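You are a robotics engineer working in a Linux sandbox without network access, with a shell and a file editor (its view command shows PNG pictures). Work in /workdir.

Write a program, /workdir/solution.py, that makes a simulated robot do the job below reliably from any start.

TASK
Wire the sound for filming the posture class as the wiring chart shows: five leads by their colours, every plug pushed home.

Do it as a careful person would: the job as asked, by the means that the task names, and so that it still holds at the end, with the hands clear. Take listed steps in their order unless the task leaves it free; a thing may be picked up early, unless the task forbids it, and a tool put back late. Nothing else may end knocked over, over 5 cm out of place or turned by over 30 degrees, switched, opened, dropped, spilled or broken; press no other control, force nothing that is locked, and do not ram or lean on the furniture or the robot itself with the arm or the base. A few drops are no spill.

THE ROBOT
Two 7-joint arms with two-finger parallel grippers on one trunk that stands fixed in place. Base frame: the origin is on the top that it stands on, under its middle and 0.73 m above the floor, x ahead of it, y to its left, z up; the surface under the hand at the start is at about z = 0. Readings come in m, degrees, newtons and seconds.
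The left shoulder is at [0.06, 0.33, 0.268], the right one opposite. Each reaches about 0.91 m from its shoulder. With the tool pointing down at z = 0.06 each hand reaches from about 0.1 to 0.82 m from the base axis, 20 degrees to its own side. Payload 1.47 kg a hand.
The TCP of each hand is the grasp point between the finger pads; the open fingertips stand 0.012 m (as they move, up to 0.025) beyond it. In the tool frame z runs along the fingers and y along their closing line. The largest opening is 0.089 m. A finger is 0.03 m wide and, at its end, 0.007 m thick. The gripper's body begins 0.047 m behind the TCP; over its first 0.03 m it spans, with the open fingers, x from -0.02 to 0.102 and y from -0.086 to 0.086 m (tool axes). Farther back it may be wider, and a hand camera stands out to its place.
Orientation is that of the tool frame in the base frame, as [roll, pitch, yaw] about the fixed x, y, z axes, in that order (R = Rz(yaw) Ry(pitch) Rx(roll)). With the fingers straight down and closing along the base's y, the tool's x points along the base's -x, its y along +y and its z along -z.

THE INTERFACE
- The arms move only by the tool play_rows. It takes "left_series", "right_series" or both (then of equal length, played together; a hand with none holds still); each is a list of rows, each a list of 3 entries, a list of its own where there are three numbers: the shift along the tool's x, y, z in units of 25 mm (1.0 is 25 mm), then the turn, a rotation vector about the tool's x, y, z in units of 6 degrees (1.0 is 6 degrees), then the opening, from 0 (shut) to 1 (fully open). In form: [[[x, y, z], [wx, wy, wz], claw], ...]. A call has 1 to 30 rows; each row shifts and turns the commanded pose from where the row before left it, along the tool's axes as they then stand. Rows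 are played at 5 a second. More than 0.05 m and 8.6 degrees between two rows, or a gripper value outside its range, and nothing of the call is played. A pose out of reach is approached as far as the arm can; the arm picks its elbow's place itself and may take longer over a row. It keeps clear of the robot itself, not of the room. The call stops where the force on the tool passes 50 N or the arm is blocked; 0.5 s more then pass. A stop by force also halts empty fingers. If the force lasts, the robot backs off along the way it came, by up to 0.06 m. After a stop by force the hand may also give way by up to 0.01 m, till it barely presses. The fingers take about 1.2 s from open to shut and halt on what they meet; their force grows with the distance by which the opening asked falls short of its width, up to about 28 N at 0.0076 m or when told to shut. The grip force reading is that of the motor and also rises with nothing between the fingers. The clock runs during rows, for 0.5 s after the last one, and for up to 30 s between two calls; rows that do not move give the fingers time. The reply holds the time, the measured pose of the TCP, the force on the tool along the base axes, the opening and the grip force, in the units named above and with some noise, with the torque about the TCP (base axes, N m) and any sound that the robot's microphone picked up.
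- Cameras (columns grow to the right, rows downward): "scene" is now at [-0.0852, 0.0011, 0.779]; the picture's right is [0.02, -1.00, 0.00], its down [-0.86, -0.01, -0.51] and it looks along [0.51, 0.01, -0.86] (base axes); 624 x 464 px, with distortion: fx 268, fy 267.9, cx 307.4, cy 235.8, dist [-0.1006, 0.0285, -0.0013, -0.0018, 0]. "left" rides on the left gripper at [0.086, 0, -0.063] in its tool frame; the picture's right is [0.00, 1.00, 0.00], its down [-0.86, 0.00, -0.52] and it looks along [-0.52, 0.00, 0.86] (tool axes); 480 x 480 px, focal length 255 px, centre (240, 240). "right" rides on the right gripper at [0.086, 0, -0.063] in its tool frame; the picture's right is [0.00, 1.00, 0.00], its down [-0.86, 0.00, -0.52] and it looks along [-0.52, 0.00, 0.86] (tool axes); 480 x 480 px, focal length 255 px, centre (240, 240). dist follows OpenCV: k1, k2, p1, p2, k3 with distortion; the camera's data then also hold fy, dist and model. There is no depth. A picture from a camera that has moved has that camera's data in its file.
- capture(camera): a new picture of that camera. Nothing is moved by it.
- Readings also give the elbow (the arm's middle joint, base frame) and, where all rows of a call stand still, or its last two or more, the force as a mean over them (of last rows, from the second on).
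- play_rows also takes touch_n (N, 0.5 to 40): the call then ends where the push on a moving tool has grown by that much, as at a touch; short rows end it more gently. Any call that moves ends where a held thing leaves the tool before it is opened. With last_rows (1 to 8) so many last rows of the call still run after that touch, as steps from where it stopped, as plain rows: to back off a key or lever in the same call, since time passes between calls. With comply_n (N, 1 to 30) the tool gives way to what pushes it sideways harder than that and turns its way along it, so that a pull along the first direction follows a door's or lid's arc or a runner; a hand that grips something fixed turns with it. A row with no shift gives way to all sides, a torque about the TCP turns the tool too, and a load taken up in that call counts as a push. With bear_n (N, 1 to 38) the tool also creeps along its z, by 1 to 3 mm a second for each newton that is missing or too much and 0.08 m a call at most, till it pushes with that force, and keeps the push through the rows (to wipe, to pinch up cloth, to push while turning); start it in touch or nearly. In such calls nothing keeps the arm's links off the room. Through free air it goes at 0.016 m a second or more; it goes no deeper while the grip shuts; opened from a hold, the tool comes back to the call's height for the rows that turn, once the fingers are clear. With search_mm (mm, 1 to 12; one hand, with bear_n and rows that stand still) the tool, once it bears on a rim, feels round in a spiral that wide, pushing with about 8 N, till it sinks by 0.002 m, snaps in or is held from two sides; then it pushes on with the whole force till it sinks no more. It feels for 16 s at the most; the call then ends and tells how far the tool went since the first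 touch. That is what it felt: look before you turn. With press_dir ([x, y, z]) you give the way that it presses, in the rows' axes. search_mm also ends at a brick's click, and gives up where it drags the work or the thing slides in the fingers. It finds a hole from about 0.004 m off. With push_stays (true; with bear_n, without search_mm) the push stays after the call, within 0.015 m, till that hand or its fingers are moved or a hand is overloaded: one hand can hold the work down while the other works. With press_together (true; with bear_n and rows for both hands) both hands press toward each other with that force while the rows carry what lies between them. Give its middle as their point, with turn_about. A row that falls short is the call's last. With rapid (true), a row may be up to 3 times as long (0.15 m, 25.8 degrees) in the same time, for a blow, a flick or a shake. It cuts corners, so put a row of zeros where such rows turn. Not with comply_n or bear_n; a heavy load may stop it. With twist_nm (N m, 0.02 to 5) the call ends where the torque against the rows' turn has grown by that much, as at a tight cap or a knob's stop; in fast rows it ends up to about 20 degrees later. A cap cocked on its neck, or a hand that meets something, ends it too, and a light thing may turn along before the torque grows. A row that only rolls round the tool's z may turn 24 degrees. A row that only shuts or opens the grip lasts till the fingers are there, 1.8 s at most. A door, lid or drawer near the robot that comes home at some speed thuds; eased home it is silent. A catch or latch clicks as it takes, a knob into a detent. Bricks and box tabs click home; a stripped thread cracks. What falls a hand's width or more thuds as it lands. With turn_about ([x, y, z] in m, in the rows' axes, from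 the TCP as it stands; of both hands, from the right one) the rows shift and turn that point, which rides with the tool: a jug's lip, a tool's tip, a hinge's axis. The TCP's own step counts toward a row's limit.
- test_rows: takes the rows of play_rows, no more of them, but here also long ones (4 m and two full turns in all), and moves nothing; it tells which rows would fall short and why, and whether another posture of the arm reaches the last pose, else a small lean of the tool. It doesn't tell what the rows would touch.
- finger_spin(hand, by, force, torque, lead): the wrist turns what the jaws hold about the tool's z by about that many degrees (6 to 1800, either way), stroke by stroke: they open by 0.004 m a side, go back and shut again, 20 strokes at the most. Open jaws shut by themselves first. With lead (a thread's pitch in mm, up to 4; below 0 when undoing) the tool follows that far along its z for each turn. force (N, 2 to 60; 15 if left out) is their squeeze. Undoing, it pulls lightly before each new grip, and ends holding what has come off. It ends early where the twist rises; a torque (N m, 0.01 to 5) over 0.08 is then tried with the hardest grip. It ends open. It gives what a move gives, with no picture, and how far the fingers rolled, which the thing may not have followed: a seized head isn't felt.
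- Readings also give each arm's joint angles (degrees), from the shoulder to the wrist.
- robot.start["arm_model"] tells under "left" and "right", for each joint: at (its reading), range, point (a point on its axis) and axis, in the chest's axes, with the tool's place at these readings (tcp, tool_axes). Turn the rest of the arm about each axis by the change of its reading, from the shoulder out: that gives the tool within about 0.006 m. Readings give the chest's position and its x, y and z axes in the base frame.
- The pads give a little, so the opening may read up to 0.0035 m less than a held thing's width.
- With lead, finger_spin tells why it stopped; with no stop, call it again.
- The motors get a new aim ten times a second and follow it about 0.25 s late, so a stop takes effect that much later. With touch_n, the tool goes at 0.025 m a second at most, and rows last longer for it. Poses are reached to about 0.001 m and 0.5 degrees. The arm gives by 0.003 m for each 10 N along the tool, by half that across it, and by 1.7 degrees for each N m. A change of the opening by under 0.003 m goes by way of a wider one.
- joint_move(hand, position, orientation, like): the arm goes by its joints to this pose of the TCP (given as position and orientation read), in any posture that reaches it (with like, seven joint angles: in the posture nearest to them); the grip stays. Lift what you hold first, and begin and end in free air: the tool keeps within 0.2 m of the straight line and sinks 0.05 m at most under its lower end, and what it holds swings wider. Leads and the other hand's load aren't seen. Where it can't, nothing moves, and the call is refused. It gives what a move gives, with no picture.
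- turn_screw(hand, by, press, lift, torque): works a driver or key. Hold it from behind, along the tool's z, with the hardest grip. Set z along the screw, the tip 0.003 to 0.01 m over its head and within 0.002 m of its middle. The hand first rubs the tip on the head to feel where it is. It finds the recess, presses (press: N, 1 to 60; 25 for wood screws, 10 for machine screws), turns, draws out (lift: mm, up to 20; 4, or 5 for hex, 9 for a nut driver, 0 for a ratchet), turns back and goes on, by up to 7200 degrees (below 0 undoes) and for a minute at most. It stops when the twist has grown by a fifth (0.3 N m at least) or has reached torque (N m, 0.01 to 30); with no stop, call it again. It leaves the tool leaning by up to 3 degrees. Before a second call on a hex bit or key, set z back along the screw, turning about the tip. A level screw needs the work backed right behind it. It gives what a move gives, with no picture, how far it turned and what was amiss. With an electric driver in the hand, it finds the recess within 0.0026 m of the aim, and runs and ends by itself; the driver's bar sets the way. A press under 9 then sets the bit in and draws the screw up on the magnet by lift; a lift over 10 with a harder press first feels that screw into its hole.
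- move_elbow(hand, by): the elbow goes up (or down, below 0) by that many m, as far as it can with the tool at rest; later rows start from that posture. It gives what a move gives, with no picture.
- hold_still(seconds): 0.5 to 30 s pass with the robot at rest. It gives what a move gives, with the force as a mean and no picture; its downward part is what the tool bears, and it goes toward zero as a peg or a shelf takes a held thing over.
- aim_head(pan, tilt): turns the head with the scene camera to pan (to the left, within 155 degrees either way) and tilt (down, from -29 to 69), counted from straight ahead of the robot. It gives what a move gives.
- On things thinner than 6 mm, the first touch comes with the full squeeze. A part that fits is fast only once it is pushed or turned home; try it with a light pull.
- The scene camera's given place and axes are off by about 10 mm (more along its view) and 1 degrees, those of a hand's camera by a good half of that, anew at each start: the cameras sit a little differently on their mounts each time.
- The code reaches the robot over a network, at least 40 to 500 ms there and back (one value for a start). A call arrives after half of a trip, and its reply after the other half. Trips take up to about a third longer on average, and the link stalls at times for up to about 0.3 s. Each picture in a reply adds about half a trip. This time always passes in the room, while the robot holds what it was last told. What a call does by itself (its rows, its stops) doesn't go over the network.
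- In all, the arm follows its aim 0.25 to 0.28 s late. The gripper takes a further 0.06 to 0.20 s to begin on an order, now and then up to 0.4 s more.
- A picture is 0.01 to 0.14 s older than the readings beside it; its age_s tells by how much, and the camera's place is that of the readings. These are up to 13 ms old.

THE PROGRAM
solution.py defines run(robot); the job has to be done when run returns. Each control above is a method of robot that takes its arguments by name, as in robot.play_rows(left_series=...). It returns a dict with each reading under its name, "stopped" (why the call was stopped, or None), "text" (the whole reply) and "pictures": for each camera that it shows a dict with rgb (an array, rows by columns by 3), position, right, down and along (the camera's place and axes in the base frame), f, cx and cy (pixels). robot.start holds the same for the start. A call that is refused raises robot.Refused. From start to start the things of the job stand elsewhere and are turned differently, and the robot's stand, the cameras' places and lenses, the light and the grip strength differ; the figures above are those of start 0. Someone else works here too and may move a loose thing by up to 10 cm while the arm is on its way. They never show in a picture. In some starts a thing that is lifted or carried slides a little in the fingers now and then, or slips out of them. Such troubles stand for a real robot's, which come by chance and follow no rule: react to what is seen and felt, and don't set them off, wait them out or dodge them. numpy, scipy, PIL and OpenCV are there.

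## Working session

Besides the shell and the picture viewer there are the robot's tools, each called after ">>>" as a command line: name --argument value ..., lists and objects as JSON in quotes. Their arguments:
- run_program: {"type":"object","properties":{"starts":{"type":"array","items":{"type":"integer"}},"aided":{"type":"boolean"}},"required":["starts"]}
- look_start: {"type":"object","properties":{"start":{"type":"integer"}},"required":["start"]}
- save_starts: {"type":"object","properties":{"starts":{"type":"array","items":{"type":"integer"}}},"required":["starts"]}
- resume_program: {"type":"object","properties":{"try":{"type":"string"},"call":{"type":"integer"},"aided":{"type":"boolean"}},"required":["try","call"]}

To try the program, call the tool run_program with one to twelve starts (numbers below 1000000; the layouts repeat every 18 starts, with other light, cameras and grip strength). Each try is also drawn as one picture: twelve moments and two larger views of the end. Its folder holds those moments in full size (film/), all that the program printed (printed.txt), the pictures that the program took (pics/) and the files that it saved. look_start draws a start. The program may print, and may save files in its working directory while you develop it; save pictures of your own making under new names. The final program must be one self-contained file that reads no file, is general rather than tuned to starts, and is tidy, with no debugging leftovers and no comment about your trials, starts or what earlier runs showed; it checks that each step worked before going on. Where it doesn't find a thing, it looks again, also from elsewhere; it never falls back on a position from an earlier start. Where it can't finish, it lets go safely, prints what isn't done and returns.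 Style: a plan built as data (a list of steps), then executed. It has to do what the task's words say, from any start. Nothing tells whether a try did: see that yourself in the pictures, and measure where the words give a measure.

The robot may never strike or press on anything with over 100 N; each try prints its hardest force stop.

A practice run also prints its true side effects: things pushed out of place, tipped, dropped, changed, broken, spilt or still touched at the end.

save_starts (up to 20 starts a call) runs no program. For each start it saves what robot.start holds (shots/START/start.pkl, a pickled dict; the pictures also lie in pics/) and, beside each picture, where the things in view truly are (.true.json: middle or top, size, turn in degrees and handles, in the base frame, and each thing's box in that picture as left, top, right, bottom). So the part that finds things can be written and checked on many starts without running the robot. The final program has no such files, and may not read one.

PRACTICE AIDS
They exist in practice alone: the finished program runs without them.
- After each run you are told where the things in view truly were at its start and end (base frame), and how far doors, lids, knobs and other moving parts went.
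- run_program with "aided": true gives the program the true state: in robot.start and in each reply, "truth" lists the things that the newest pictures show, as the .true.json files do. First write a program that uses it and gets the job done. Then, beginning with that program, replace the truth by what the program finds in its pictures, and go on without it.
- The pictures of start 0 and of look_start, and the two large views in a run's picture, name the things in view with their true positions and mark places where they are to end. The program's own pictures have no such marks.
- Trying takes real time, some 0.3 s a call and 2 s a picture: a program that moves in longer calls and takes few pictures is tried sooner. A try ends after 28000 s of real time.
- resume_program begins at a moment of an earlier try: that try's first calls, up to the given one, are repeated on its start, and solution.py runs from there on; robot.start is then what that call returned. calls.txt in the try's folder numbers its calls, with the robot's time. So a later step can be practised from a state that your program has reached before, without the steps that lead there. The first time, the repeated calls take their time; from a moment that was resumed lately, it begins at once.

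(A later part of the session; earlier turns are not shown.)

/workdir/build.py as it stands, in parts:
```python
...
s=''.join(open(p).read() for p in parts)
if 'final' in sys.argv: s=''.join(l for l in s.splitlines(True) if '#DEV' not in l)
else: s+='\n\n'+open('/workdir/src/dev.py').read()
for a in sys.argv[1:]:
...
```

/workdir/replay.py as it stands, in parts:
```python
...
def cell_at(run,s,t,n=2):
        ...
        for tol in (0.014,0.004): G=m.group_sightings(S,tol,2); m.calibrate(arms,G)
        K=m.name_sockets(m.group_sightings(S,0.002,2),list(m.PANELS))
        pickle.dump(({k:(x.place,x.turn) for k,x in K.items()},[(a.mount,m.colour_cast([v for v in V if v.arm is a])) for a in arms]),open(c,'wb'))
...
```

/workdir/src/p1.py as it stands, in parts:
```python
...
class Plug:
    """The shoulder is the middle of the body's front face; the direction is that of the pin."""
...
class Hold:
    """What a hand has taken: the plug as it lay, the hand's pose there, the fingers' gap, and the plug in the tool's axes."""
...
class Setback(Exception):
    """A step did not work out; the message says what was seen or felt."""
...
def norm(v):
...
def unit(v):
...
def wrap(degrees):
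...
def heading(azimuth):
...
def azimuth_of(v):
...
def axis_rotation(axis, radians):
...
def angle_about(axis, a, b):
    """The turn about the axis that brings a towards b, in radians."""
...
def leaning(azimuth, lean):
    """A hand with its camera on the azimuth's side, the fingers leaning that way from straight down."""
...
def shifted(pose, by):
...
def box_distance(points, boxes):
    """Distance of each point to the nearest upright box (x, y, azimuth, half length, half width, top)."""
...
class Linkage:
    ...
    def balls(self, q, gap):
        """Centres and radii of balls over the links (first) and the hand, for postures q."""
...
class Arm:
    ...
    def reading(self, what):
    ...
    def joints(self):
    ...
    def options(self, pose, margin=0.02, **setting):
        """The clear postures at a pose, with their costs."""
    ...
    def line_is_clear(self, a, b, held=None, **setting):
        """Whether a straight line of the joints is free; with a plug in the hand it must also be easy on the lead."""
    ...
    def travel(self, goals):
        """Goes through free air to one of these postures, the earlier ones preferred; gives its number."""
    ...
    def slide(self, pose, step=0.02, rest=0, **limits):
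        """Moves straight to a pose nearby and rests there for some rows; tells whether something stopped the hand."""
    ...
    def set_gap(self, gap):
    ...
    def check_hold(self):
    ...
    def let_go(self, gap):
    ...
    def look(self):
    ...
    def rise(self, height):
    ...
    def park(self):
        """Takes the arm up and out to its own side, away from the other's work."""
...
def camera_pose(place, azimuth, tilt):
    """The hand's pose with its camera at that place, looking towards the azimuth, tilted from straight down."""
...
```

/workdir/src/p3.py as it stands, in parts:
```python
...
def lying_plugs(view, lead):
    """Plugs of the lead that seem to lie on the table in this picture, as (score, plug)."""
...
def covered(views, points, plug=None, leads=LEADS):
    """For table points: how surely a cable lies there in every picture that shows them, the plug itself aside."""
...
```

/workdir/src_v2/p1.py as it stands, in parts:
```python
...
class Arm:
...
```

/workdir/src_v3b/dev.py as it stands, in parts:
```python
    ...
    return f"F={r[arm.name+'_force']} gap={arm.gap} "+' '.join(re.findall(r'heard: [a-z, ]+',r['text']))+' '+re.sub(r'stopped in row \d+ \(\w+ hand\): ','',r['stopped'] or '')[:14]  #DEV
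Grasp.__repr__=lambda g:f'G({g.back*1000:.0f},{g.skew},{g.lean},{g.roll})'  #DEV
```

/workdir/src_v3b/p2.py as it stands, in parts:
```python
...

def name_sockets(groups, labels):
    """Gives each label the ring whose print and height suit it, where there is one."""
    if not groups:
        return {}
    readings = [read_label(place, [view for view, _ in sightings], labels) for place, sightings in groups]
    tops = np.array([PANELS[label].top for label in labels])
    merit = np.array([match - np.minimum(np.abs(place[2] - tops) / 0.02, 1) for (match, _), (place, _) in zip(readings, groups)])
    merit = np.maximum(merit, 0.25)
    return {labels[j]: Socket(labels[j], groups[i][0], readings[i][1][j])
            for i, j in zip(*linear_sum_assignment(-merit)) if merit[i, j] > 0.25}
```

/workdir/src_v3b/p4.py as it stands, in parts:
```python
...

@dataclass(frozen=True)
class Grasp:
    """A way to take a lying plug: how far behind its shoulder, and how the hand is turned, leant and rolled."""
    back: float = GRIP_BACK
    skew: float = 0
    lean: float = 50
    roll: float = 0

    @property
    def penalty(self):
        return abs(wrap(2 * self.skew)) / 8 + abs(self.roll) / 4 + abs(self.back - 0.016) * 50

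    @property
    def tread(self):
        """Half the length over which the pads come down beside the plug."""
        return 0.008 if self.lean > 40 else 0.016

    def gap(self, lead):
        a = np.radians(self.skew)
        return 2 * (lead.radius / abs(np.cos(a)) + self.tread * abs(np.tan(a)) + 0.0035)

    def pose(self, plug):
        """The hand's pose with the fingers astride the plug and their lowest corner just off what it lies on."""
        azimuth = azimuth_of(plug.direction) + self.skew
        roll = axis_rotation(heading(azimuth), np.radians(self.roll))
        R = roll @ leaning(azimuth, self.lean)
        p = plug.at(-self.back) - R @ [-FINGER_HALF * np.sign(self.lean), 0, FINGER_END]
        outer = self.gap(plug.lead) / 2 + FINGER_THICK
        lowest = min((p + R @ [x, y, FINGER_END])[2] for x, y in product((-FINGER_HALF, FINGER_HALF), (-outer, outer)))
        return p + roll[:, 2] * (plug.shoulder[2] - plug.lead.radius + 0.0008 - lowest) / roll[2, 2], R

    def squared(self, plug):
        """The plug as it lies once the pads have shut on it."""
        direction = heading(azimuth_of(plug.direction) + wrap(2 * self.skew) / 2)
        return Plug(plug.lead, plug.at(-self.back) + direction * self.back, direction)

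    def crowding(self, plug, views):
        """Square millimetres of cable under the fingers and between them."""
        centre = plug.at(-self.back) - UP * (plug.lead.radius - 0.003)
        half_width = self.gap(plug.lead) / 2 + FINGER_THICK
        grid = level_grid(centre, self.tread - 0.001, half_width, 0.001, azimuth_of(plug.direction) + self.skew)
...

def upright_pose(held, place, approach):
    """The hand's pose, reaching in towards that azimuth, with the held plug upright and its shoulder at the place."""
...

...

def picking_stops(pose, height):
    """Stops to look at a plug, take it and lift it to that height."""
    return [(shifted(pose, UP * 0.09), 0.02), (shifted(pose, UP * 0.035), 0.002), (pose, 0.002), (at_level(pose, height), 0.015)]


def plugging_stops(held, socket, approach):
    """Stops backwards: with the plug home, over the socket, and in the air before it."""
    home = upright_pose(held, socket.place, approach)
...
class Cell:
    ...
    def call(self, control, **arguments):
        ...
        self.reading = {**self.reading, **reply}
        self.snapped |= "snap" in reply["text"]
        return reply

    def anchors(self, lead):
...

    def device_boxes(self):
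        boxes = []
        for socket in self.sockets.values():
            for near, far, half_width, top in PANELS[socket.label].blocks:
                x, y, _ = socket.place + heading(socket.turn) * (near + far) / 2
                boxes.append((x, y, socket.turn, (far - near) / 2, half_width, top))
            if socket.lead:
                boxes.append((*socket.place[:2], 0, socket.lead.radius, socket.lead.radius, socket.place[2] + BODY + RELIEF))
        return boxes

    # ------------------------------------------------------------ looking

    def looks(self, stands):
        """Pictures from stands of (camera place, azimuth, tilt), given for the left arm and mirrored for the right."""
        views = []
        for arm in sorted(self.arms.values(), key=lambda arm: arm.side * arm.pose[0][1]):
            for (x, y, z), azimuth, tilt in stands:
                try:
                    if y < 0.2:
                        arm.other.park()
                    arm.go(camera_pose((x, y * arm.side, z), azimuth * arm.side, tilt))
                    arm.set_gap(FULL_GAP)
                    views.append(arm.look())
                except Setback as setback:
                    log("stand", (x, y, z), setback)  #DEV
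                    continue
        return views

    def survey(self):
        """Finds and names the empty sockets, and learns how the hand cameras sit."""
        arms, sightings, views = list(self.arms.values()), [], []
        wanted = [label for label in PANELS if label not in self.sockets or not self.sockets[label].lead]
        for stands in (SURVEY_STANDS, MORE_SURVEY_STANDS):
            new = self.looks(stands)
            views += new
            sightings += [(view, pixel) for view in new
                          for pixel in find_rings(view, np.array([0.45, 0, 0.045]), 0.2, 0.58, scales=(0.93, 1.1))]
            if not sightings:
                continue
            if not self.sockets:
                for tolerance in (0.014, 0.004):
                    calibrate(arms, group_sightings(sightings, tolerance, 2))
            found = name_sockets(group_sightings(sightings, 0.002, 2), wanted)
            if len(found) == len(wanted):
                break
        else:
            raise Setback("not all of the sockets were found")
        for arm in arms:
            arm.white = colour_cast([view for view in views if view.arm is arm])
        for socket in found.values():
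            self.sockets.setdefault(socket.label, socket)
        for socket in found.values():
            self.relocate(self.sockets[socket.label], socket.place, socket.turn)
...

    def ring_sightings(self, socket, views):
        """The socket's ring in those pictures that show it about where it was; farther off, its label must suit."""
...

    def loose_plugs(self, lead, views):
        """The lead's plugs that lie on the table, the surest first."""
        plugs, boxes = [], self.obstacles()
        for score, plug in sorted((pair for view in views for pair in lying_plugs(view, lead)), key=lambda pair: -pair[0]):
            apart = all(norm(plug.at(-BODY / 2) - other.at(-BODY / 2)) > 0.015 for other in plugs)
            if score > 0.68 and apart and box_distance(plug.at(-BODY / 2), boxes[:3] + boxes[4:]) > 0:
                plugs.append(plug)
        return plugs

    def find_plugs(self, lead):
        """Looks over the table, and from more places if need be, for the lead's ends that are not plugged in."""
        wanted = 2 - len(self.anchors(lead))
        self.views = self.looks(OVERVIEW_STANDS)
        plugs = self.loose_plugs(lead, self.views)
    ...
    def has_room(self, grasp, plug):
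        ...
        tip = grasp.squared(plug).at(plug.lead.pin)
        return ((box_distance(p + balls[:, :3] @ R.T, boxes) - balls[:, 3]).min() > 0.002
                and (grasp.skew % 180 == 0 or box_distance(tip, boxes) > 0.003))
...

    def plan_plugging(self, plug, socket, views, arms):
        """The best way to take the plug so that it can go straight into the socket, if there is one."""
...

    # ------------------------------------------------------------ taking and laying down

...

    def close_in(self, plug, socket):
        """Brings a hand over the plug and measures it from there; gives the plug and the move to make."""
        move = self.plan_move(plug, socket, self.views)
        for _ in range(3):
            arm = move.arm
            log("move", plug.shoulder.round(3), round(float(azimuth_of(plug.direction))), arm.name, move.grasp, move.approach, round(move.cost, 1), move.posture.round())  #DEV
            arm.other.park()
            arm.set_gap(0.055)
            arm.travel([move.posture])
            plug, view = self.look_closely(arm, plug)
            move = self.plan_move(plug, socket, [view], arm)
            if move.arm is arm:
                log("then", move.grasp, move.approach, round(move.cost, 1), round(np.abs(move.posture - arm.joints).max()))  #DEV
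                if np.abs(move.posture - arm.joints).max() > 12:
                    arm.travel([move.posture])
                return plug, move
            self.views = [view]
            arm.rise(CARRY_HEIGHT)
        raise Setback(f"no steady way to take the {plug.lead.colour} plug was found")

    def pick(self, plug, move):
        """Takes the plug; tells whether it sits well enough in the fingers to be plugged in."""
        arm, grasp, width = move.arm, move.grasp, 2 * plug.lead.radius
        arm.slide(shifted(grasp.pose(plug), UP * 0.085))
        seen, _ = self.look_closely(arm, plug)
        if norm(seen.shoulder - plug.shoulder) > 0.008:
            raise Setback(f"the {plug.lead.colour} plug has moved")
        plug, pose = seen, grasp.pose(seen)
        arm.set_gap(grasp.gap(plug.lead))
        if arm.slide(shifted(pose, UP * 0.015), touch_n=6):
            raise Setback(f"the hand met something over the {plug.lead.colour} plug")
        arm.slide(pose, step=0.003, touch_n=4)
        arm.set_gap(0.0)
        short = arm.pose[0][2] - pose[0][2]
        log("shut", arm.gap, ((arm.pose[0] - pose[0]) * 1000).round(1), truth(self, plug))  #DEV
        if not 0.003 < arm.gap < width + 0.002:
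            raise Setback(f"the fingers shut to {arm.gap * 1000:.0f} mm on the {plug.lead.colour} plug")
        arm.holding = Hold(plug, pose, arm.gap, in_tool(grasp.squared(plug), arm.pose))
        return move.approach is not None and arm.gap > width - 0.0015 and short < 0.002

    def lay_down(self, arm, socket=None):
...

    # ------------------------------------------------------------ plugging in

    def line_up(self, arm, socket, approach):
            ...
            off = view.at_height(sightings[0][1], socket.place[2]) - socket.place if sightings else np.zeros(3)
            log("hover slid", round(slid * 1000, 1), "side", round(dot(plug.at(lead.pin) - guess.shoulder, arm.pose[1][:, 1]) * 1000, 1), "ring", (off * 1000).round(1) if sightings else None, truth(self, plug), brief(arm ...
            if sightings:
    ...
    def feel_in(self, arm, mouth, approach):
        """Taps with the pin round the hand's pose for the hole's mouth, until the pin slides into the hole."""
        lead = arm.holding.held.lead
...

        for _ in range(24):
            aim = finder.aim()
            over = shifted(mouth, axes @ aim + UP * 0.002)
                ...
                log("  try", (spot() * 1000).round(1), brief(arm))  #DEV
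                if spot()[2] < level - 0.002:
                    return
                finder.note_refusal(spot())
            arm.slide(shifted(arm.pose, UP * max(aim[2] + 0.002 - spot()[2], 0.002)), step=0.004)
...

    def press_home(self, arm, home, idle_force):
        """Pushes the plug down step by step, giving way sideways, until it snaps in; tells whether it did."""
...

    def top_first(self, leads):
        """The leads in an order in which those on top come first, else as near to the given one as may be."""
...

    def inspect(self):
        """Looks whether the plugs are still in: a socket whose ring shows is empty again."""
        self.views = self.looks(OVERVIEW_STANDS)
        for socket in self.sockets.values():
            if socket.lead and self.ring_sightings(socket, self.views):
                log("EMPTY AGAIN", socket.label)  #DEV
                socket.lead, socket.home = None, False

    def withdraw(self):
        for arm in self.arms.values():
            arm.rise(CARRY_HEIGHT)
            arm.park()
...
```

```bash
cd /workdir && python3 - <<'E'
f='src/p4.py'; s=open(f).read()
def sub(a,b):
    global s; assert s.count(a)==1,(a,s.count(a)); s=s.replace(a,b)
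def block(a,b,new):
    global s; i=s.index(a); j=s.index(b,i) if b else len(s); s=s[:i]+new+s[j:]
block("@dataclass(frozen=True)\nclass Grasp:","def upright_pose",'''@dataclass(frozen=True)
class Grasp:
    """A way to take a lying plug: how far behind its shoulder, and how the hand is turned, leant and rolled.

    Farther back the grasp is on the cable, which may lie aside of the plug's axis and bend away from it.
    """
    back: float = GRIP_BACK
    skew: float = 0
    lean: float = 50
    roll: float = 0
    aside: float = 0
    bend: float = 0

    @property
    def on_cable(self):
        return np.hypot(self.back, self.aside) > BODY + RELIEF

    @property
    def penalty(self):
        place = 2.5 + 15 * np.hypot(self.back, self.aside) if self.on_cable else 50 * abs(self.back - 0.016)
        return place + abs(wrap(2 * self.skew)) / 6.5 + abs(self.roll) / 4

    @property
    def tread(self):
        """Half the length over which the pads come down beside the plug."""
        return 0.008 if self.lean > 40 else 0.016

    def width(self, lead):
        return 2 * (CABLE_RADIUS if self.on_cable else lead.radius)

    def gap(self, lead):
        a, play = np.radians(self.skew), 0.005 if self.on_cable else 0.002 if self.roll else 0.0035
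        return self.width(lead) / abs(np.cos(a)) + 2 * (self.tread * abs(np.tan(a)) + play)

    def spot(self, plug):
        return np.r_[(plug.at(-self.back) + self.aside * np.cross(UP, plug.direction))[:2], self.width(plug.lead) / 2]

    def azimuth(self, plug):
        return azimuth_of(plug.direction) + self.bend + self.skew

    def pose(self, plug):
        """The hand's pose with the fingers astride the plug and their lowest corner just off the table."""
        roll = axis_rotation(heading(self.azimuth(plug)), np.radians(self.roll))
        R = roll @ leaning(self.azimuth(plug), self.lean)
        p = self.spot(plug) - R @ [-FINGER_HALF * np.sign(self.lean), 0, FINGER_END]
        outer = self.gap(plug.lead) / 2 + FINGER_THICK
        lowest = min((p + R @ [x, y, FINGER_END])[2] for x, y in product((-FINGER_HALF, FINGER_HALF), (-outer, outer)))
        return p + roll[:, 2] * (0.0008 - lowest) / roll[2, 2], R

    def squared(self, plug):
        """The plug as it lies once the pads have shut on it."""
        direction = heading(azimuth_of(plug.direction) + wrap(2 * self.skew) / 2)
        return Plug(plug.lead, plug.at(-self.back) + direction * self.back, direction)

    def crowding(self, plug, views):
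        """Square millimetres of stray cable under the fingers and between them."""
        grid = level_grid(np.r_[self.spot(plug)[:2], 0.003], self.tread - 0.001, self.gap(plug.lead) / 2 + FINGER_THICK,
                          0.001, self.azimuth(plug))
        if self.on_cable or self.back > BODY:
            return covered(views, grid, leads=set(LEADS) - {plug.lead}).sum()
        return covered(views, grid, plug).sum()


APPROACH_PENALTIES = {0: 0, 15: 0.4, -15: 0.6, 30: 1.2, -30: 2.5, 45: 3, -45: 5}
PLUGGING_GRASPS = [Grasp(skew=skew) for skew in (0, 6, -6, 12, -12)]
SHIFTING_GRASPS = [Grasp(back, skew + reverse, lean, roll)
                   for back, reverse in product((0.022, 0.014, 0.006, 0.033), (0, 180))
                   for skew, lean, roll in [*product((0, 15, -15, 30, -30), (50, 25, 0), (0,)),
                                            *product((0, 15, -15), (0, 25), (10, -10, 18, -18))]]


def cable_grasps(plug, views):
    """Grasps along the cable behind the plug."""
    left, path = np.cross(UP, plug.direction), list(cable_behind(views, plug))[1:-1:2]
    return [Grasp(dot(plug.shoulder - point, plug.direction), reverse, lean, 0,
                  dot(point - plug.shoulder, left), azimuth - azimuth_of(plug.direction))
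            for (point, azimuth), reverse, lean in product(path, (0, 180), (0, 30))]


''')
block("def picking_stops","def plugging_stops",'''def picking_stops(pose, height):
    """Stops to look at a plug, take it and lift it to that height, each with the room that it needs."""
    return [(shifted(pose, UP * 0.09), 0.012), (shifted(pose, UP * 0.035), 0.0005), (pose, 0.0005),
            (at_level(pose, height), 0.015 if height > 0.1 else 0.0005)]


''')
block("    def device_boxes(self):","    # ------------------------------------------------------------ looking",'''    def device_boxes(self):
        standing = [(*socket.place[:2], 0, socket.lead.radius, socket.lead.radius, socket.place[2] + BODY + RELIEF)
                    for socket in self.sockets.values() if socket.lead]
        return standing + [box for socket in self.sockets.values() for box in socket.device_boxes()]

    def among_leads(self, places, allowed=0.0):
        """Whether a hand at these places would be low over the devices, where the plugged leads arch."""
        front = min((socket.place[0] - 0.03 for socket in self.sockets.values() if socket.lead), default=np.inf)
        return (places[:, 0] > max(front, allowed + 0.02)) & (np.abs(places[:, 1]) < 0.5) & (places[:, 2] < 0.27)

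''')
block("    def looks(self, stands):","    def ring_sightings",'''    def looks(self, stands):
        """Pictures from stands of (camera place, azimuth, tilt), given for the left arm and mirrored for the right."""
        views = []
        for arm in sorted(self.arms.values(), key=lambda arm: arm.side * arm.pose[0][1]):
            for (x, y, z), azimuth, tilt in stands:
                for make_room in (y < 0.2, True):
                    try:
                        if make_room:
                            arm.other.park()
                        arm.go(camera_pose((x, y * arm.side, z), azimuth * arm.side, tilt))
                        arm.set_gap(FULL_GAP)
                        views.append(arm.look())
                        break
                    except Setback as setback:
                        log("stand", (x, y, z), setback)  #DEV
                        continue
        return views

    def survey(self):
        """Finds and names the empty sockets; the first time, it also learns how the hand cameras sit."""
        arms, sightings, views, found = list(self.arms.values()), [], [], {}
        wanted = {label for label in PANELS if label not in self.sockets or not self.sockets[label].lead}
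        for stands in (SURVEY_STANDS, MORE_SURVEY_STANDS):
            new = self.looks(stands)
            views += new
            sightings += [(view, pixel) for view in new
                          for pixel in find_rings(view, np.array([0.45, 0, 0.045]), 0.2, 0.58, scales=(0.93, 1.1))]
            if sightings and not self.sockets:
                for tolerance in (0.014, 0.004):
                    calibrate(arms, group_sightings(sightings, tolerance, 2))
            if sightings:
                found = name_sockets(group_sightings(sightings, 0.002, 2), 0.45 if self.sockets else 0.25)
            if wanted <= set(found):
                break
        log("survey", {k: ((v.place - self.sockets[k].place) * 1000).round() for k, v in found.items() if k in self.sockets})  #DEV
        if not self.sockets:
            if not wanted <= set(found):
                raise Setback("not all of the sockets were found")
            for arm in arms:
                arm.white = colour_cast([view for view in views if view.arm is arm])
            self.sockets = found
        moved = [found[label] for label in wanted & set(found) if norm(found[label].place - self.sockets[label].place) < 0.16]
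        for socket in moved:
            self.relocate(self.sockets[socket.label], socket.place, socket.turn)
        for socket in moved:
            self.sockets[socket.label].place = socket.place

    def relocate(self, socket, place, turn):
        """Notes a socket's new place; the other sockets of the mixer go with it."""
        R, old, by = axis_rotation(UP, np.radians(turn - socket.turn)), socket.place, turn - socket.turn
        for other in self.sockets.values():
            if other is socket or other.on_mixer and socket.on_mixer:
                other.place, other.turn = place + R @ (other.place - old), other.turn + by

    def track(self, socket):
        """Checks a socket's place in the last pictures; if its ring is not there, the devices are surveyed afresh."""
        places = [view.at_height(pixel, socket.place[2]) for view, pixel in self.ring_sightings(socket, self.views)]
        if places and norm(np.mean(places, axis=0) - socket.place) < 0.008:
            self.relocate(socket, np.mean(places, axis=0), socket.turn)
        else:
            self.survey()

''')
block("    def loose_plugs","    def find_plugs",'''    def loose_plugs(self, lead, views):
        """The lead's plugs that lie on the table, the surest first; what shows on a device or in a socket is none."""
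        plugs, devices, right_edge = [], self.device_boxes(), self.sockets["MUSIC"].place[1] - 0.43
        seen = [(score, plug, view) for view in views for score, plug in lying_plugs(view, lead) if score > 0.68]
        for _, plug, view in sorted(seen, key=lambda sighting: -sighting[0]):
            middle = plug.at(-BODY / 2)
            apart = all(norm(middle - other.at(-BODY / 2)) > 0.015 for other in plugs)
            sight_line = np.linspace(middle + UP * 0.006, view.place, 200)
            if apart and middle[1] > right_edge and middle[0] < 0.58 and box_distance(sight_line, devices).min() > 0:
                plugs.append(plug)
        return plugs

''')
sub("return ((box_distance(p + balls[:, :3] @ R.T, boxes) - balls[:, 3]).min() > 0.002","return ((box_distance(p + balls[:, :3] @ R.T, boxes) - balls[:, 3]).min() > 0.0005")
block("    def plan_plugging","    # ------------------------------------------------------------ taking",'''    def plan_plugging(self, plug, socket, views, arms, inertia=0.0):
        """The best way to take the plug so that it can go straight into the socket, if there is one that is not awkward."""
        grasps, moves = self.ranked(PLUGGING_GRASPS, plug, views, 12)[:4 if views else 1], []
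        for arm in arms:
            ends, pairs = None, []
            for penalty, grasp in grasps:
                pose = grasp.pose(plug)
                held = in_tool(grasp.squared(plug), pose)
                chains, costs = arm.routes(picking_stops(pose, CARRY_HEIGHT), gap=grasp.gap(plug.lead), other_at=Arm.PARKED)
                if len(chains) and ends is None:
                    ends = self.plugging_routes(arm, held, socket)
                for (chain, cost), (more, approach, before) in product(zip(chains[::3], costs[::3]), ends or []):
                    total = penalty + cost + more + norm(before - chain[-1]) / 60 + inertia * norm(chain[0] - arm.joints)
                    if total < 22 + 2 * len(socket.failed_approaches):
                        pairs.append((Move(total, arm, grasp, chain[0], approach), chain[-1], before, held))
            pairs.sort(key=lambda pair: pair[0].cost)
            moves += islice((move for move, lifted, before, held in pairs[:10] + pairs[10:400:6]
                             if arm.line_is_clear(lifted, before, held, gap=2 * plug.lead.radius, other_at=Arm.PARKED)), 1)
        return min(moves, key=lambda move: move.cost, default=None)

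    def plan_shifting(self, plug, views, arms, inertia=0.0):
        """The best way to take the plug or its cable at all, if there is one."""
        best = None
        for (penalty, grasp), arm in product(self.ranked(SHIFTING_GRASPS + cable_grasps(plug, views), plug, views, 70), arms):
            if best is not None and penalty + 0.5 > best.cost:
                break
            pose = grasp.pose(plug)
            chains, costs = arm.routes(picking_stops(pose, pose[0][2] + SHIFT_LIFT), gap=grasp.gap(plug.lead), other_at=Arm.PARKED)
            costs = costs + penalty + inertia * norm(chains[:, 0] - arm.joints)
            if len(chains) and (best is None or costs.min() < best.cost):
                best = Move(costs.min(), arm, grasp, chains[costs.argmin(), 0])
        return best

    def plan_move(self, plug, socket, views, present=None):
        """A move into the socket, or else to a better place; an arm that is present is preferred, and as it stands."""
        choices = [([present], 0.02)] * bool(present) + [(list(self.arms.values()), 0.0)]
        for arms, inertia in choices:
            move = self.plan_plugging(plug, socket, views, arms, inertia)
            if move:
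                return move
        for arms, inertia in choices:
            move = self.plan_shifting(plug, views, arms, inertia)
            if move:
                return move
        raise Setback(f"no hand can get at the {plug.lead.colour} plug")

    def free_places(self, plug):
        """Places to lay the plug, clear of cables and within its lead's reach, as (cost, plug), the best first."""
        front = self.sockets["MUSIC"].place[0] - 0.08
        table = level_grid(np.array([0.24, 0, 0.003]), 0.2, 0.45, 0.003)
        clutter = covered(self.views, table, leads=set(LEADS) - {plug.lead}) + 0.3 * covered(self.views, table, plug, [plug.lead])
        clutter, anchors, places = cv2.blur(clutter, (17, 17)), self.anchors(plug.lead), []
        for row, column, turn in product(range(0, len(table), 6), range(0, table.shape[1], 9), (0, 25, -25, 50, -50, 80, -80)):
            spot, direction = np.r_[table[row, column, :2], plug.lead.radius], heading(azimuth_of(plug.direction) + turn)
            reach = all(norm(spot - anchor) < max(0.27, norm(plug.shoulder - anchor)) for anchor in anchors)
            if reach and 0.15 < spot[0] < front and abs(spot[1]) < 0.38:
                place = Plug(plug.lead, spot + direction * GRIP_BACK, direction)
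                backwards = max(dot(plug.shoulder - place.shoulder, plug.direction), 0)
                places.append((effort(plug, place) + backwards / 0.05 + 150 * clutter[row, column], place))
        return sorted(places, key=lambda pair: pair[0])

    def resting_places(self, plug, socket):
        """The free places to try: first those from which the plug goes easily into the socket, then those on the way."""
        places = self.free_places(plug)
        rated = ((cost, place, self.plan_plugging(place, socket, [], self.arms.values())) for cost, place in places[:500] if socket)
        handy = sorted(islice(((cost + move.cost, place) for cost, place, move in rated if move), 25), key=lambda pair: pair[0])
        if handy:
            places.sort(key=lambda pair: pair[0] + 2 * effort(pair[1], handy[0][1]))
        return [place for _, place in handy + places[:400]]

''')
sub("def picking_stops",'''def effort(plug, place):
    """How much of a move it is from where a plug lies to another place."""
    return norm(place.at(-GRIP_BACK) - plug.at(-GRIP_BACK)) / 0.06 + abs(np.degrees(angle_about(UP, plug.direction, place.direction))) / 25


def picking_stops''')
block("    def close_in","    # ------------------------------------------------------------ plugging in",'''    def close_in(self, plug, socket):
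        """Brings a hand over the plug and measures it from there; gives the plug and the move to make."""
        move = self.plan_move(plug, socket, self.views)
        for _ in range(3):
            arm = move.arm
            log("move", plug.shoulder.round(3), round(float(azimuth_of(plug.direction))), arm.name, move.grasp, move.approach, round(move.cost, 1), move.posture.round())  #DEV
            arm.other.park()
            arm.set_gap(0.055)
            arm.travel([move.posture])
            if move.grasp.on_cable:
                return plug, move
            plug, view = self.look_closely(arm, plug)
            move = self.plan_move(plug, socket, [view], arm)
            if move.arm is arm:
                log("then", move.grasp, move.approach, round(move.cost, 1), round(np.abs(move.posture - arm.joints).max()))  #DEV
                if np.abs(move.posture - arm.joints).max() > 45:
                    arm.rise(0.2)
                if np.abs(move.posture - arm.joints).max() > 12:
                    arm.travel([move.posture])
                return plug, move
            arm.rise(CARRY_HEIGHT)
        raise Setback(f"no steady way to take the {plug.lead.colour} plug was found")

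    def pick(self, plug, move):
        """Takes the plug; tells whether it sits well enough in the fingers to be plugged in."""
        arm, grasp, width = move.arm, move.grasp, move.grasp.width(plug.lead)
        arm.slide(shifted(grasp.pose(plug), UP * 0.085))
        if not grasp.on_cable:
            seen, _ = self.look_closely(arm, plug)
            if norm(seen.shoulder - plug.shoulder) > 0.008:
                raise Setback(f"the {plug.lead.colour} plug has moved")
            plug = seen
        pose = grasp.pose(plug)
        arm.set_gap(grasp.gap(plug.lead))
        if arm.slide(shifted(pose, UP * 0.015), touch_n=6):
            raise Setback(f"the hand met something over the {plug.lead.colour} plug")
        arm.slide(pose, step=0.003, touch_n=4)
        arm.set_gap(0.0)
        short = arm.pose[0][2] - pose[0][2]
        log("shut", arm.gap, ((arm.pose[0] - pose[0]) * 1000).round(1), truth(self, plug))  #DEV
        if not 0.3 * width < arm.gap < width + 0.002:
            raise Setback(f"the fingers shut to {arm.gap * 1000:.0f} mm on the {plug.lead.colour} lead")
        arm.holding = Hold(plug, pose, arm.gap, in_tool(grasp.squared(plug), arm.pose))
        return move.approach is not None and width - 0.0015 < arm.gap < width + 0.0007 and short < 0.002

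    def lay_down(self, arm, socket=None):
        """Lays the held plug on a free part of the table, if possible so that it can be taken for the socket."""
        plug, taken = arm.holding.plug, arm.holding.pose
        arm.rise(taken[0][2] + SHIFT_LIFT)
        arm.check_hold()
        for place in self.resting_places(plug, socket):
            R = axis_rotation(UP, angle_about(UP, plug.direction, place.direction))
            pose = place.shoulder + R @ (taken[0] - plug.shoulder) + UP * 0.001, R @ taken[1]
            chains, costs = arm.routes([(pose, 0.005), (shifted(pose, UP * (SHIFT_LIFT if arm.pose[0][2] < 0.1 else 0.1)), 0.012)])
            goals = chains[np.argsort(costs + norm(chains[:, -1] - arm.joints) / 40)[:24:3], -1]
            goals = [goal for goal in goals if arm.line_is_clear(arm.joints, goal, arm.holding.held)]
            if goals:
                log("lay", place.shoulder.round(3), round(float(azimuth_of(place.direction))))  #DEV
                arm.travel(goals)
                arm.slide(pose, step=0.005, touch_n=3)
                arm.let_go(arm.gap + 0.009)
                return arm.rise(CARRY_HEIGHT)
        raise Setback(f"there is no free place for the {plug.lead.colour} plug")

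    def recover(self):
        """After a setback: lays down what is still held, if need be right where it was taken, and takes the hands up."""
        for arm in self.arms.values():
            if arm.holding:
                try:
                    self.lay_down(arm)
                except Setback as setback:
                    log("recover:", setback)  #DEV
                    if arm.gap > 0.001:
                        arm.slide((np.r_[arm.holding.pose[0][:2], arm.pose[0][2]], arm.pose[1]), touch_n=5)
                        arm.slide(at_level(arm.pose, arm.holding.pose[0][2]), step=0.005, touch_n=3)
            if arm.opening == 0:
                arm.let_go(min(arm.gap + 0.012, FULL_GAP))
            arm.rise(CARRY_HEIGHT)

''')
sub('''            log("hover slid",''','''            log("cover", {l.colour: round(covered(self.views + [view], level_grid(socket.place + UP * 0.003, 0.009, 0.009, 0.001), leads=[l]).sum()) for l in LEADS if covered(self.views + [view], level_grid(socket.place + UP * 0.003, 0.009, 0.009, 0.001), leads=[l]).sum() > 2})  #DEV
            log("hover slid",''')
sub("for _ in range(24):\n            aim","for _ in range(18):\n            aim")
sub('''                if spot()[2] < level - 0.002:
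                    return
''','''                if spot()[2] < level - 0.002:
                    return spot()[0]
''')
sub('''"""Taps with the pin round the hand's pose for the hole's mouth, until the pin slides into the hole."""''','''"""Taps with the pin round the hand's pose for the hole's mouth until it slides in; gives how far ahead that was."""''')
block("    def press_home","    def top_first",'''    def straighten(self, arm, ahead):
        """A hole found well ahead of its place means a leaning plug: the hand turns about the pin's tip to right it."""
        plug = in_room(arm.holding.held, arm.pose)
        lean = (ahead - np.clip(ahead, -0.0015, 0.0015)) / (GRIP_BACK + plug.lead.pin)
        if abs(lean) > 0.015:
            (p, R), tip = arm.pose, plug.at(plug.lead.pin) - unit(arm.pose[1][:, 2] * [1, 1, 0]) * ahead
            turn = axis_rotation(unit(np.cross(R[:, 2], UP)), np.clip(lean, -0.14, 0.14))
            arm.slide((tip + turn @ (p - tip), turn @ R), step=0.002)
            log("straighten", round(np.degrees(lean), 1), truth(self, plug), brief(arm))  #DEV

    def press(self, arm, floor, idle_force, most_force):
        """Pushes the plug down step by step, giving way to side forces, until it snaps in and bears; gives the last push."""
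        self.snapped, push, line = False, np.zeros(3), arm.pose[0]
        while push[2] < (15 if self.snapped else most_force) and arm.pose[0][2] > floor:
            give = np.clip(0.0002 * push, -0.0012, 0.0012) * (norm(push[:2]) > 1.2)
            line = line + give / 2
            sideways = (give + 0.6 * (line - arm.pose[0])) * [1, 1, 0]
            arm.slide(shifted(arm.pose, sideways - UP * (0.002 if self.snapped else 0.003)), step=0.002, rest=3)
            arm.check_hold()
            push = arm.reading("force") - idle_force
            log("  push", ((arm.pose[0] - [*line[:2], floor + 0.008]) * 1000).round(1), brief(arm))  #DEV
        arm.slide(shifted(arm.pose, UP * 0.0002 * max(push[2] - 3, 0)), step=0.002)
        return push[2]

    def press_afresh(self, arm, socket, home):
        """With the fingers open round a plug that stands in its socket: takes it higher up and pushes it home."""
        arm.slide(shifted(home, UP * 0.009 + unit(home[1][:, 2] * [1, 1, 0]) * 0.004), step=0.004, rest=3)
        idle_force = arm.reading("force")
        arm.set_gap(0.0)
        self.press(arm, home[0][2] - 0.006, idle_force, 27)
        socket.home = self.snapped
        log("AFRESH", socket.label, socket.home, truth(self, Plug(socket.lead, socket.place, -UP)))  #DEV
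        arm.let_go(2 * socket.lead.radius + 0.009)

    def back_out(self, arm, lead):
        """Draws the open hand back along its fingers, feeling for a loop of cable round them, until no loop can reach."""
        start, back = arm.pose, -arm.pose[1][:, 2]
        arm.slide(shifted(start, UP * 0.015 + unit(back * [1, 1, 0]) * 0.04))
        far = len(self.anchors(lead)) == 2 and len(arm.options(shifted(start, back * 0.23))[0])
        end = shifted(start, back * (0.23 if far else 0.135))
        for swerve in ((0, 0, 0), (0, 0.06, 0), (0, -0.06, 0), (0.06, 0, 0), (-0.06, 0, 0)):
            if not arm.slide(shifted(end, start[1] @ swerve), touch_n=2.5):
                return
            log("SNAG", (arm.pose[0] - start[0]).round(3), brief(arm)); arm.look()  #DEV
            arm.slide(shifted(arm.pose, -back * 0.02))
        raise Setback("a cable holds the hand back")

    def plug_in(self, arm, socket):
        """Carries the held plug to the socket, pushes it home and lets go."""
        lead = arm.holding.held.lead
        arm.rise(CARRY_HEIGHT)
        arm.check_hold()
        routes = sorted(self.plugging_routes(arm, arm.holding.held, socket), key=lambda route: route[0] + norm(route[2] - arm.joints) / 60)
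        _, approach, _ = routes[arm.travel([before for _, _, before in routes[:60]])]
        log("before", approach, arm.joints.round(), brief(arm))  #DEV
        arm.check_hold()
        arm.look()  #DEV
        try:
            home = self.line_up(arm, socket, approach)
            self.call("hold_still", seconds=0.8)
            idle_force = arm.reading("force")
            self.straighten(arm, self.feel_in(arm, shifted(home, UP * lead.pin), approach))
            push = self.press(arm, home[0][2] - 0.008, idle_force, 19)
            if not self.snapped and (push < 6 or arm.pose[0][2] > home[0][2] + 0.55 * lead.pin):
                raise Setback(f"the {lead.colour} plug did not go into {socket.label}")
        except Setback:
            socket.failed_approaches.append(approach)
            _, (hover, _), (before, _) = plugging_stops(arm.holding.held, socket, approach)
            arm.slide(at_level(arm.pose, max(hover[0][2], arm.pose[0][2])), step=0.005)
            arm.slide(before)
            raise
        socket.lead, socket.home = lead, self.snapped
        arm.look()  #DEV
        log("DONE", socket.label, socket.home, truth(self, Plug(lead, socket.place, -UP)))  #DEV
        arm.let_go(2 * lead.radius + 0.009)
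        if not socket.home:
            self.press_afresh(arm, socket, at_level(arm.pose, home[0][2]))
        self.back_out(arm, lead)
        arm.look()  #DEV

    def push_home(self, socket):
        """Comes back to a plug that stands in its socket but has not snapped in."""
        lying = Plug(socket.lead, UP * socket.lead.radius, heading(0))
        held = in_tool(lying, Grasp().pose(lying))
        routes = [(*route, arm) for arm in self.arms.values() for route in self.plugging_routes(arm, held, socket)]
        if not routes:
            raise Setback(f"no hand can get at the plug in {socket.label}")
        _, approach, before, arm = min(routes, key=lambda route: route[0])
        socket.failed_approaches.append(approach)
        home = upright_pose(held, socket.place, approach)
        arm.other.park()
        arm.set_gap(2 * socket.lead.radius + 0.012)
        arm.travel([before])
        arm.slide(shifted(home, UP * 0.03 - heading(approach) * 0.04))
        if not arm.slide(shifted(home, UP * 0.009), touch_n=3):
            self.press_afresh(arm, socket, home)
        self.back_out(arm, socket.lead)

    def connect(self, lead, label, partner):
        """Plugs an end of the lead into the socket, first shifting that end if it cannot be taken as it lies."""
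        socket = self.sockets[label]
        if socket.lead:
            return socket.home or self.push_home(socket)
        for _ in range(4):
            log("==", lead.colour, label, "t", self.reading["time"])  #DEV
            plugs = self.find_plugs(lead)
            if not plugs:
                raise Setback(f"no loose {lead.colour} plug is to be seen")
            self.track(socket)
            side = np.sign(socket.place[1] - self.sockets[partner].place[1])
            plug, move = self.close_in(max(plugs, key=lambda plug: side * plug.shoulder[1]), socket)
            if self.pick(plug, move):
                return self.plug_in(move.arm, socket)
            self.lay_down(move.arm, socket)
        raise Setback(f"the {lead.colour} plug could not be taken so that it fits {label}")

    # ------------------------------------------------------------ before and after

    def set_back(self, socket, by):
        """Lifts a small device by its sides and puts it down that much farther back."""
        choices = []
        for arm, lean in product(self.arms.values(), (-20, -30, 45, 55, 65)):
            grip = np.r_[socket.place[:2], 0.031], leaning(socket.turn + 180 * (lean < 0), lean)
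            stops = [(shifted(grip, -grip[1][:, 2] * 0.1), 0.015), (grip, 0.001), (shifted(grip, heading(socket.turn) * by), -np.inf)]
            chains, costs = arm.routes(stops, gap=FULL_GAP, other_at=Arm.PARKED)
            choices += [(cost, arm, chain[0], stops) for chain, cost in zip(chains, costs)]
        if not choices:
            raise Setback(f"no hand can get at the device with {socket.label}")
        _, arm, posture, ((_, _), (grip, _), (place, _)) = min(choices, key=lambda choice: choice[0])
        log("set back", socket.label, by, arm.name, posture.round(), grip[1][:, 2].round(2))  #DEV
        arm.other.park()
        arm.set_gap(FULL_GAP)
        arm.travel([posture])
        if arm.slide(grip, touch_n=5):
            raise Setback(f"the hand met something at the device with {socket.label}")
        arm.set_gap(0.0)
        log("gripped", brief(arm)); arm.look()  #DEV
        if abs(arm.gap - 2 * PANELS[socket.label].blocks[0][2]) < 0.01:
            arm.slide(shifted(grip, UP * 0.012), step=0.004)
            arm.slide(shifted(place, UP * 0.012), step=0.005, touch_n=8)
            arm.slide(at_level(arm.pose, place[0][2] - 0.004), step=0.002, touch_n=6)
            self.relocate(socket, socket.place + (arm.pose[0] - grip[0]) * [1, 1, 0], socket.turn)
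        arm.let_go(FULL_GAP)
        arm.slide(shifted(arm.pose, -grip[1][:, 2] * 0.1))
        arm.look()  #DEV
        self.survey()

    def free_trapped_leads(self):
        """Where a cable runs under a small device, sets the device back off it, since it would be dragged along."""
        self.views = self.looks(OVERVIEW_STANDS)
        tails = [plug.at(-np.arange(0.045, 0.13, 0.005)) for lead in LEADS for plug in self.loose_plugs(lead, self.views)[:2]]
        for socket in list(self.sockets.values()):
            under = [point for tail in tails for point in tail if box_distance(point, socket.device_boxes()[:1]) == 0]
            if under and not socket.on_mixer:
                depth = dot(np.array(under) - socket.place, heading(socket.turn)).max() - PANELS[socket.label].blocks[0][0]
                self.set_back(socket, min(depth + 0.015, 0.042))

''')
block("    def inspect(self):","    def withdraw",'''    def inspect(self):
        """Looks whether the plugs are still in: a socket is empty again if its ring shows with no plug over it."""
        self.views = self.looks(OVERVIEW_STANDS)
        for socket in self.sockets.values():
            body = socket.place + UP * np.linspace(0.006, 0.024, 7)[None, :, None]
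            if socket.lead and self.ring_sightings(socket, self.views) and all(
                    view.sample(view.tint(socket.lead), body).mean() < 0.2 for view in self.views):
                log("EMPTY AGAIN", socket.label)  #DEV
                socket.lead, socket.home = None, False

''')
block("@dataclass\nclass Step:",None,'''@dataclass
class Step:
    """A piece of the job in words, and the method of the cell, with its arguments, that does it."""
    words: str
    action: object
    arguments: tuple = ()


PREPARING = [Step("find the sockets", Cell.survey)]
FREEING = [Step("free the leads that run under a device", Cell.free_trapped_leads)]
FINISHING = [Step("take the hands clear", Cell.withdraw)]
ROUNDS, TRIES, TIME_LIMIT = 4, 2, 5000
TIME_LIMIT = 1900  #DEV


def wiring_plan(cell):
    """The steps still to do, lead by lead; each lead goes into its device first, which keeps the cable off the mixer."""
    steps = [Step(f"plug the {lead.colour} lead into {label}", Cell.connect, (lead, label, partner))
             for lead in cell.top_first(list(CHART)) for label, partner in permutations(CHART[lead]) if not cell.sockets[label].home]
    return steps and steps + [Step("look the wiring over", Cell.inspect)]


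def execute(cell, plan):
    """Carries out the steps in turn; a step that meets a setback is tried again, and then passed over."""
    for step in plan:
        for _ in range(TRIES):
            if cell.reading["time"] > TIME_LIMIT and step not in FINISHING:
                break
            try:
                step.action(cell, *step.arguments)
                break
            except Setback as setback:
                log("SETBACK", step.words, setback)  #DEV
                print(f"Setback in the step '{step.words}': {setback}.")  if False else None  #DEV
                cell.recover()


def run(robot):
    cell = Cell(robot)
    for arm in cell.arms.values():
        arm.rise(0.28)
    execute(cell, PREPARING)
    if cell.sockets:
        execute(cell, FREEING)
        for _ in range(ROUNDS):
            execute(cell, wiring_plan(cell))
    execute(cell, FINISHING)
    missing = [label for label in PANELS if label not in cell.sockets or not cell.sockets[label].home]
    print("Not done: no plug is home in " + ", ".join(missing) + "." if missing else "All ten plugs are home.")
''')
sub('''        self.snapped |= "snap" in reply["text"]
''','''        self.snapped |= "snap" in reply["text"]
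        watch(self, control, reply)  #DEV
''')
open(f,'w').write(s)
f='src/p2.py'; s=open(f).read()
sub('''def name_sockets(groups, labels):
    """Gives each label the ring whose print and height suit it, where there is one."""
    if not groups:
        return {}
''','''def name_sockets(groups, least_merit):
    """Gives each label the ring whose print and height suit it, where there is one."""
    labels = list(PANELS)
    if not groups:
        return {}
''')
sub("merit = np.maximum(merit, 0.25)","merit = np.maximum(merit, least_merit)\n    log('merits', merit.max(axis=0).round(2))  #DEV")
sub("if merit[i, j] > 0.25}","if merit[i, j] > least_merit}")
open(f,'w').write(s)
f='src/dev.py'; s=open(f).read()
sub("f'G({g.back*1000:.0f},{g.skew},{g.lean},{g.roll})'","f'G({g.back*1000:.0f},{g.skew},{g.lean},{g.roll})'+('C' if g.on_cable else '')")
s+='''SEEN={}  #DEV
def watch(cell,control,reply):  #DEV
    for t in reply.get('truth',[]):  #DEV
        if 'plug' in t['name'] or 'lead' in t['name'] or 'centre' not in t: continue  #DEV
        a=SEEN.setdefault(t['name'],[t,t]); c=np.array(t['centre'])  #DEV
        if norm(c-a[1]['centre'])>0.008 or abs(wrap(t.get('yaw',0)-a[1].get('yaw',0)))>6:  #DEV
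            log('MOVED',t['name'],'t',cell.reading['time'],'total',((c-a[0]['centre'])*1000).round(),wrap(t.get('yaw',0)-a[0].get('yaw',0))); a[1]=t  #DEV
    if 'thud' in reply['text']: log('THUD',cell.reading['time'])  #DEV
'''
open(f,'w').write(s)
E
sed -i 's/m.name_sockets(m.group_sightings(S,0.002,2),list(m.PANELS))/m.name_sockets(m.group_sightings(S,0.002,2),.25)/' replay.py; python3 build.py && python3 -m pyflakes solution.py 2>&1 | head
```

```text
1695 lines
python3.13: No module named pyflakes
```

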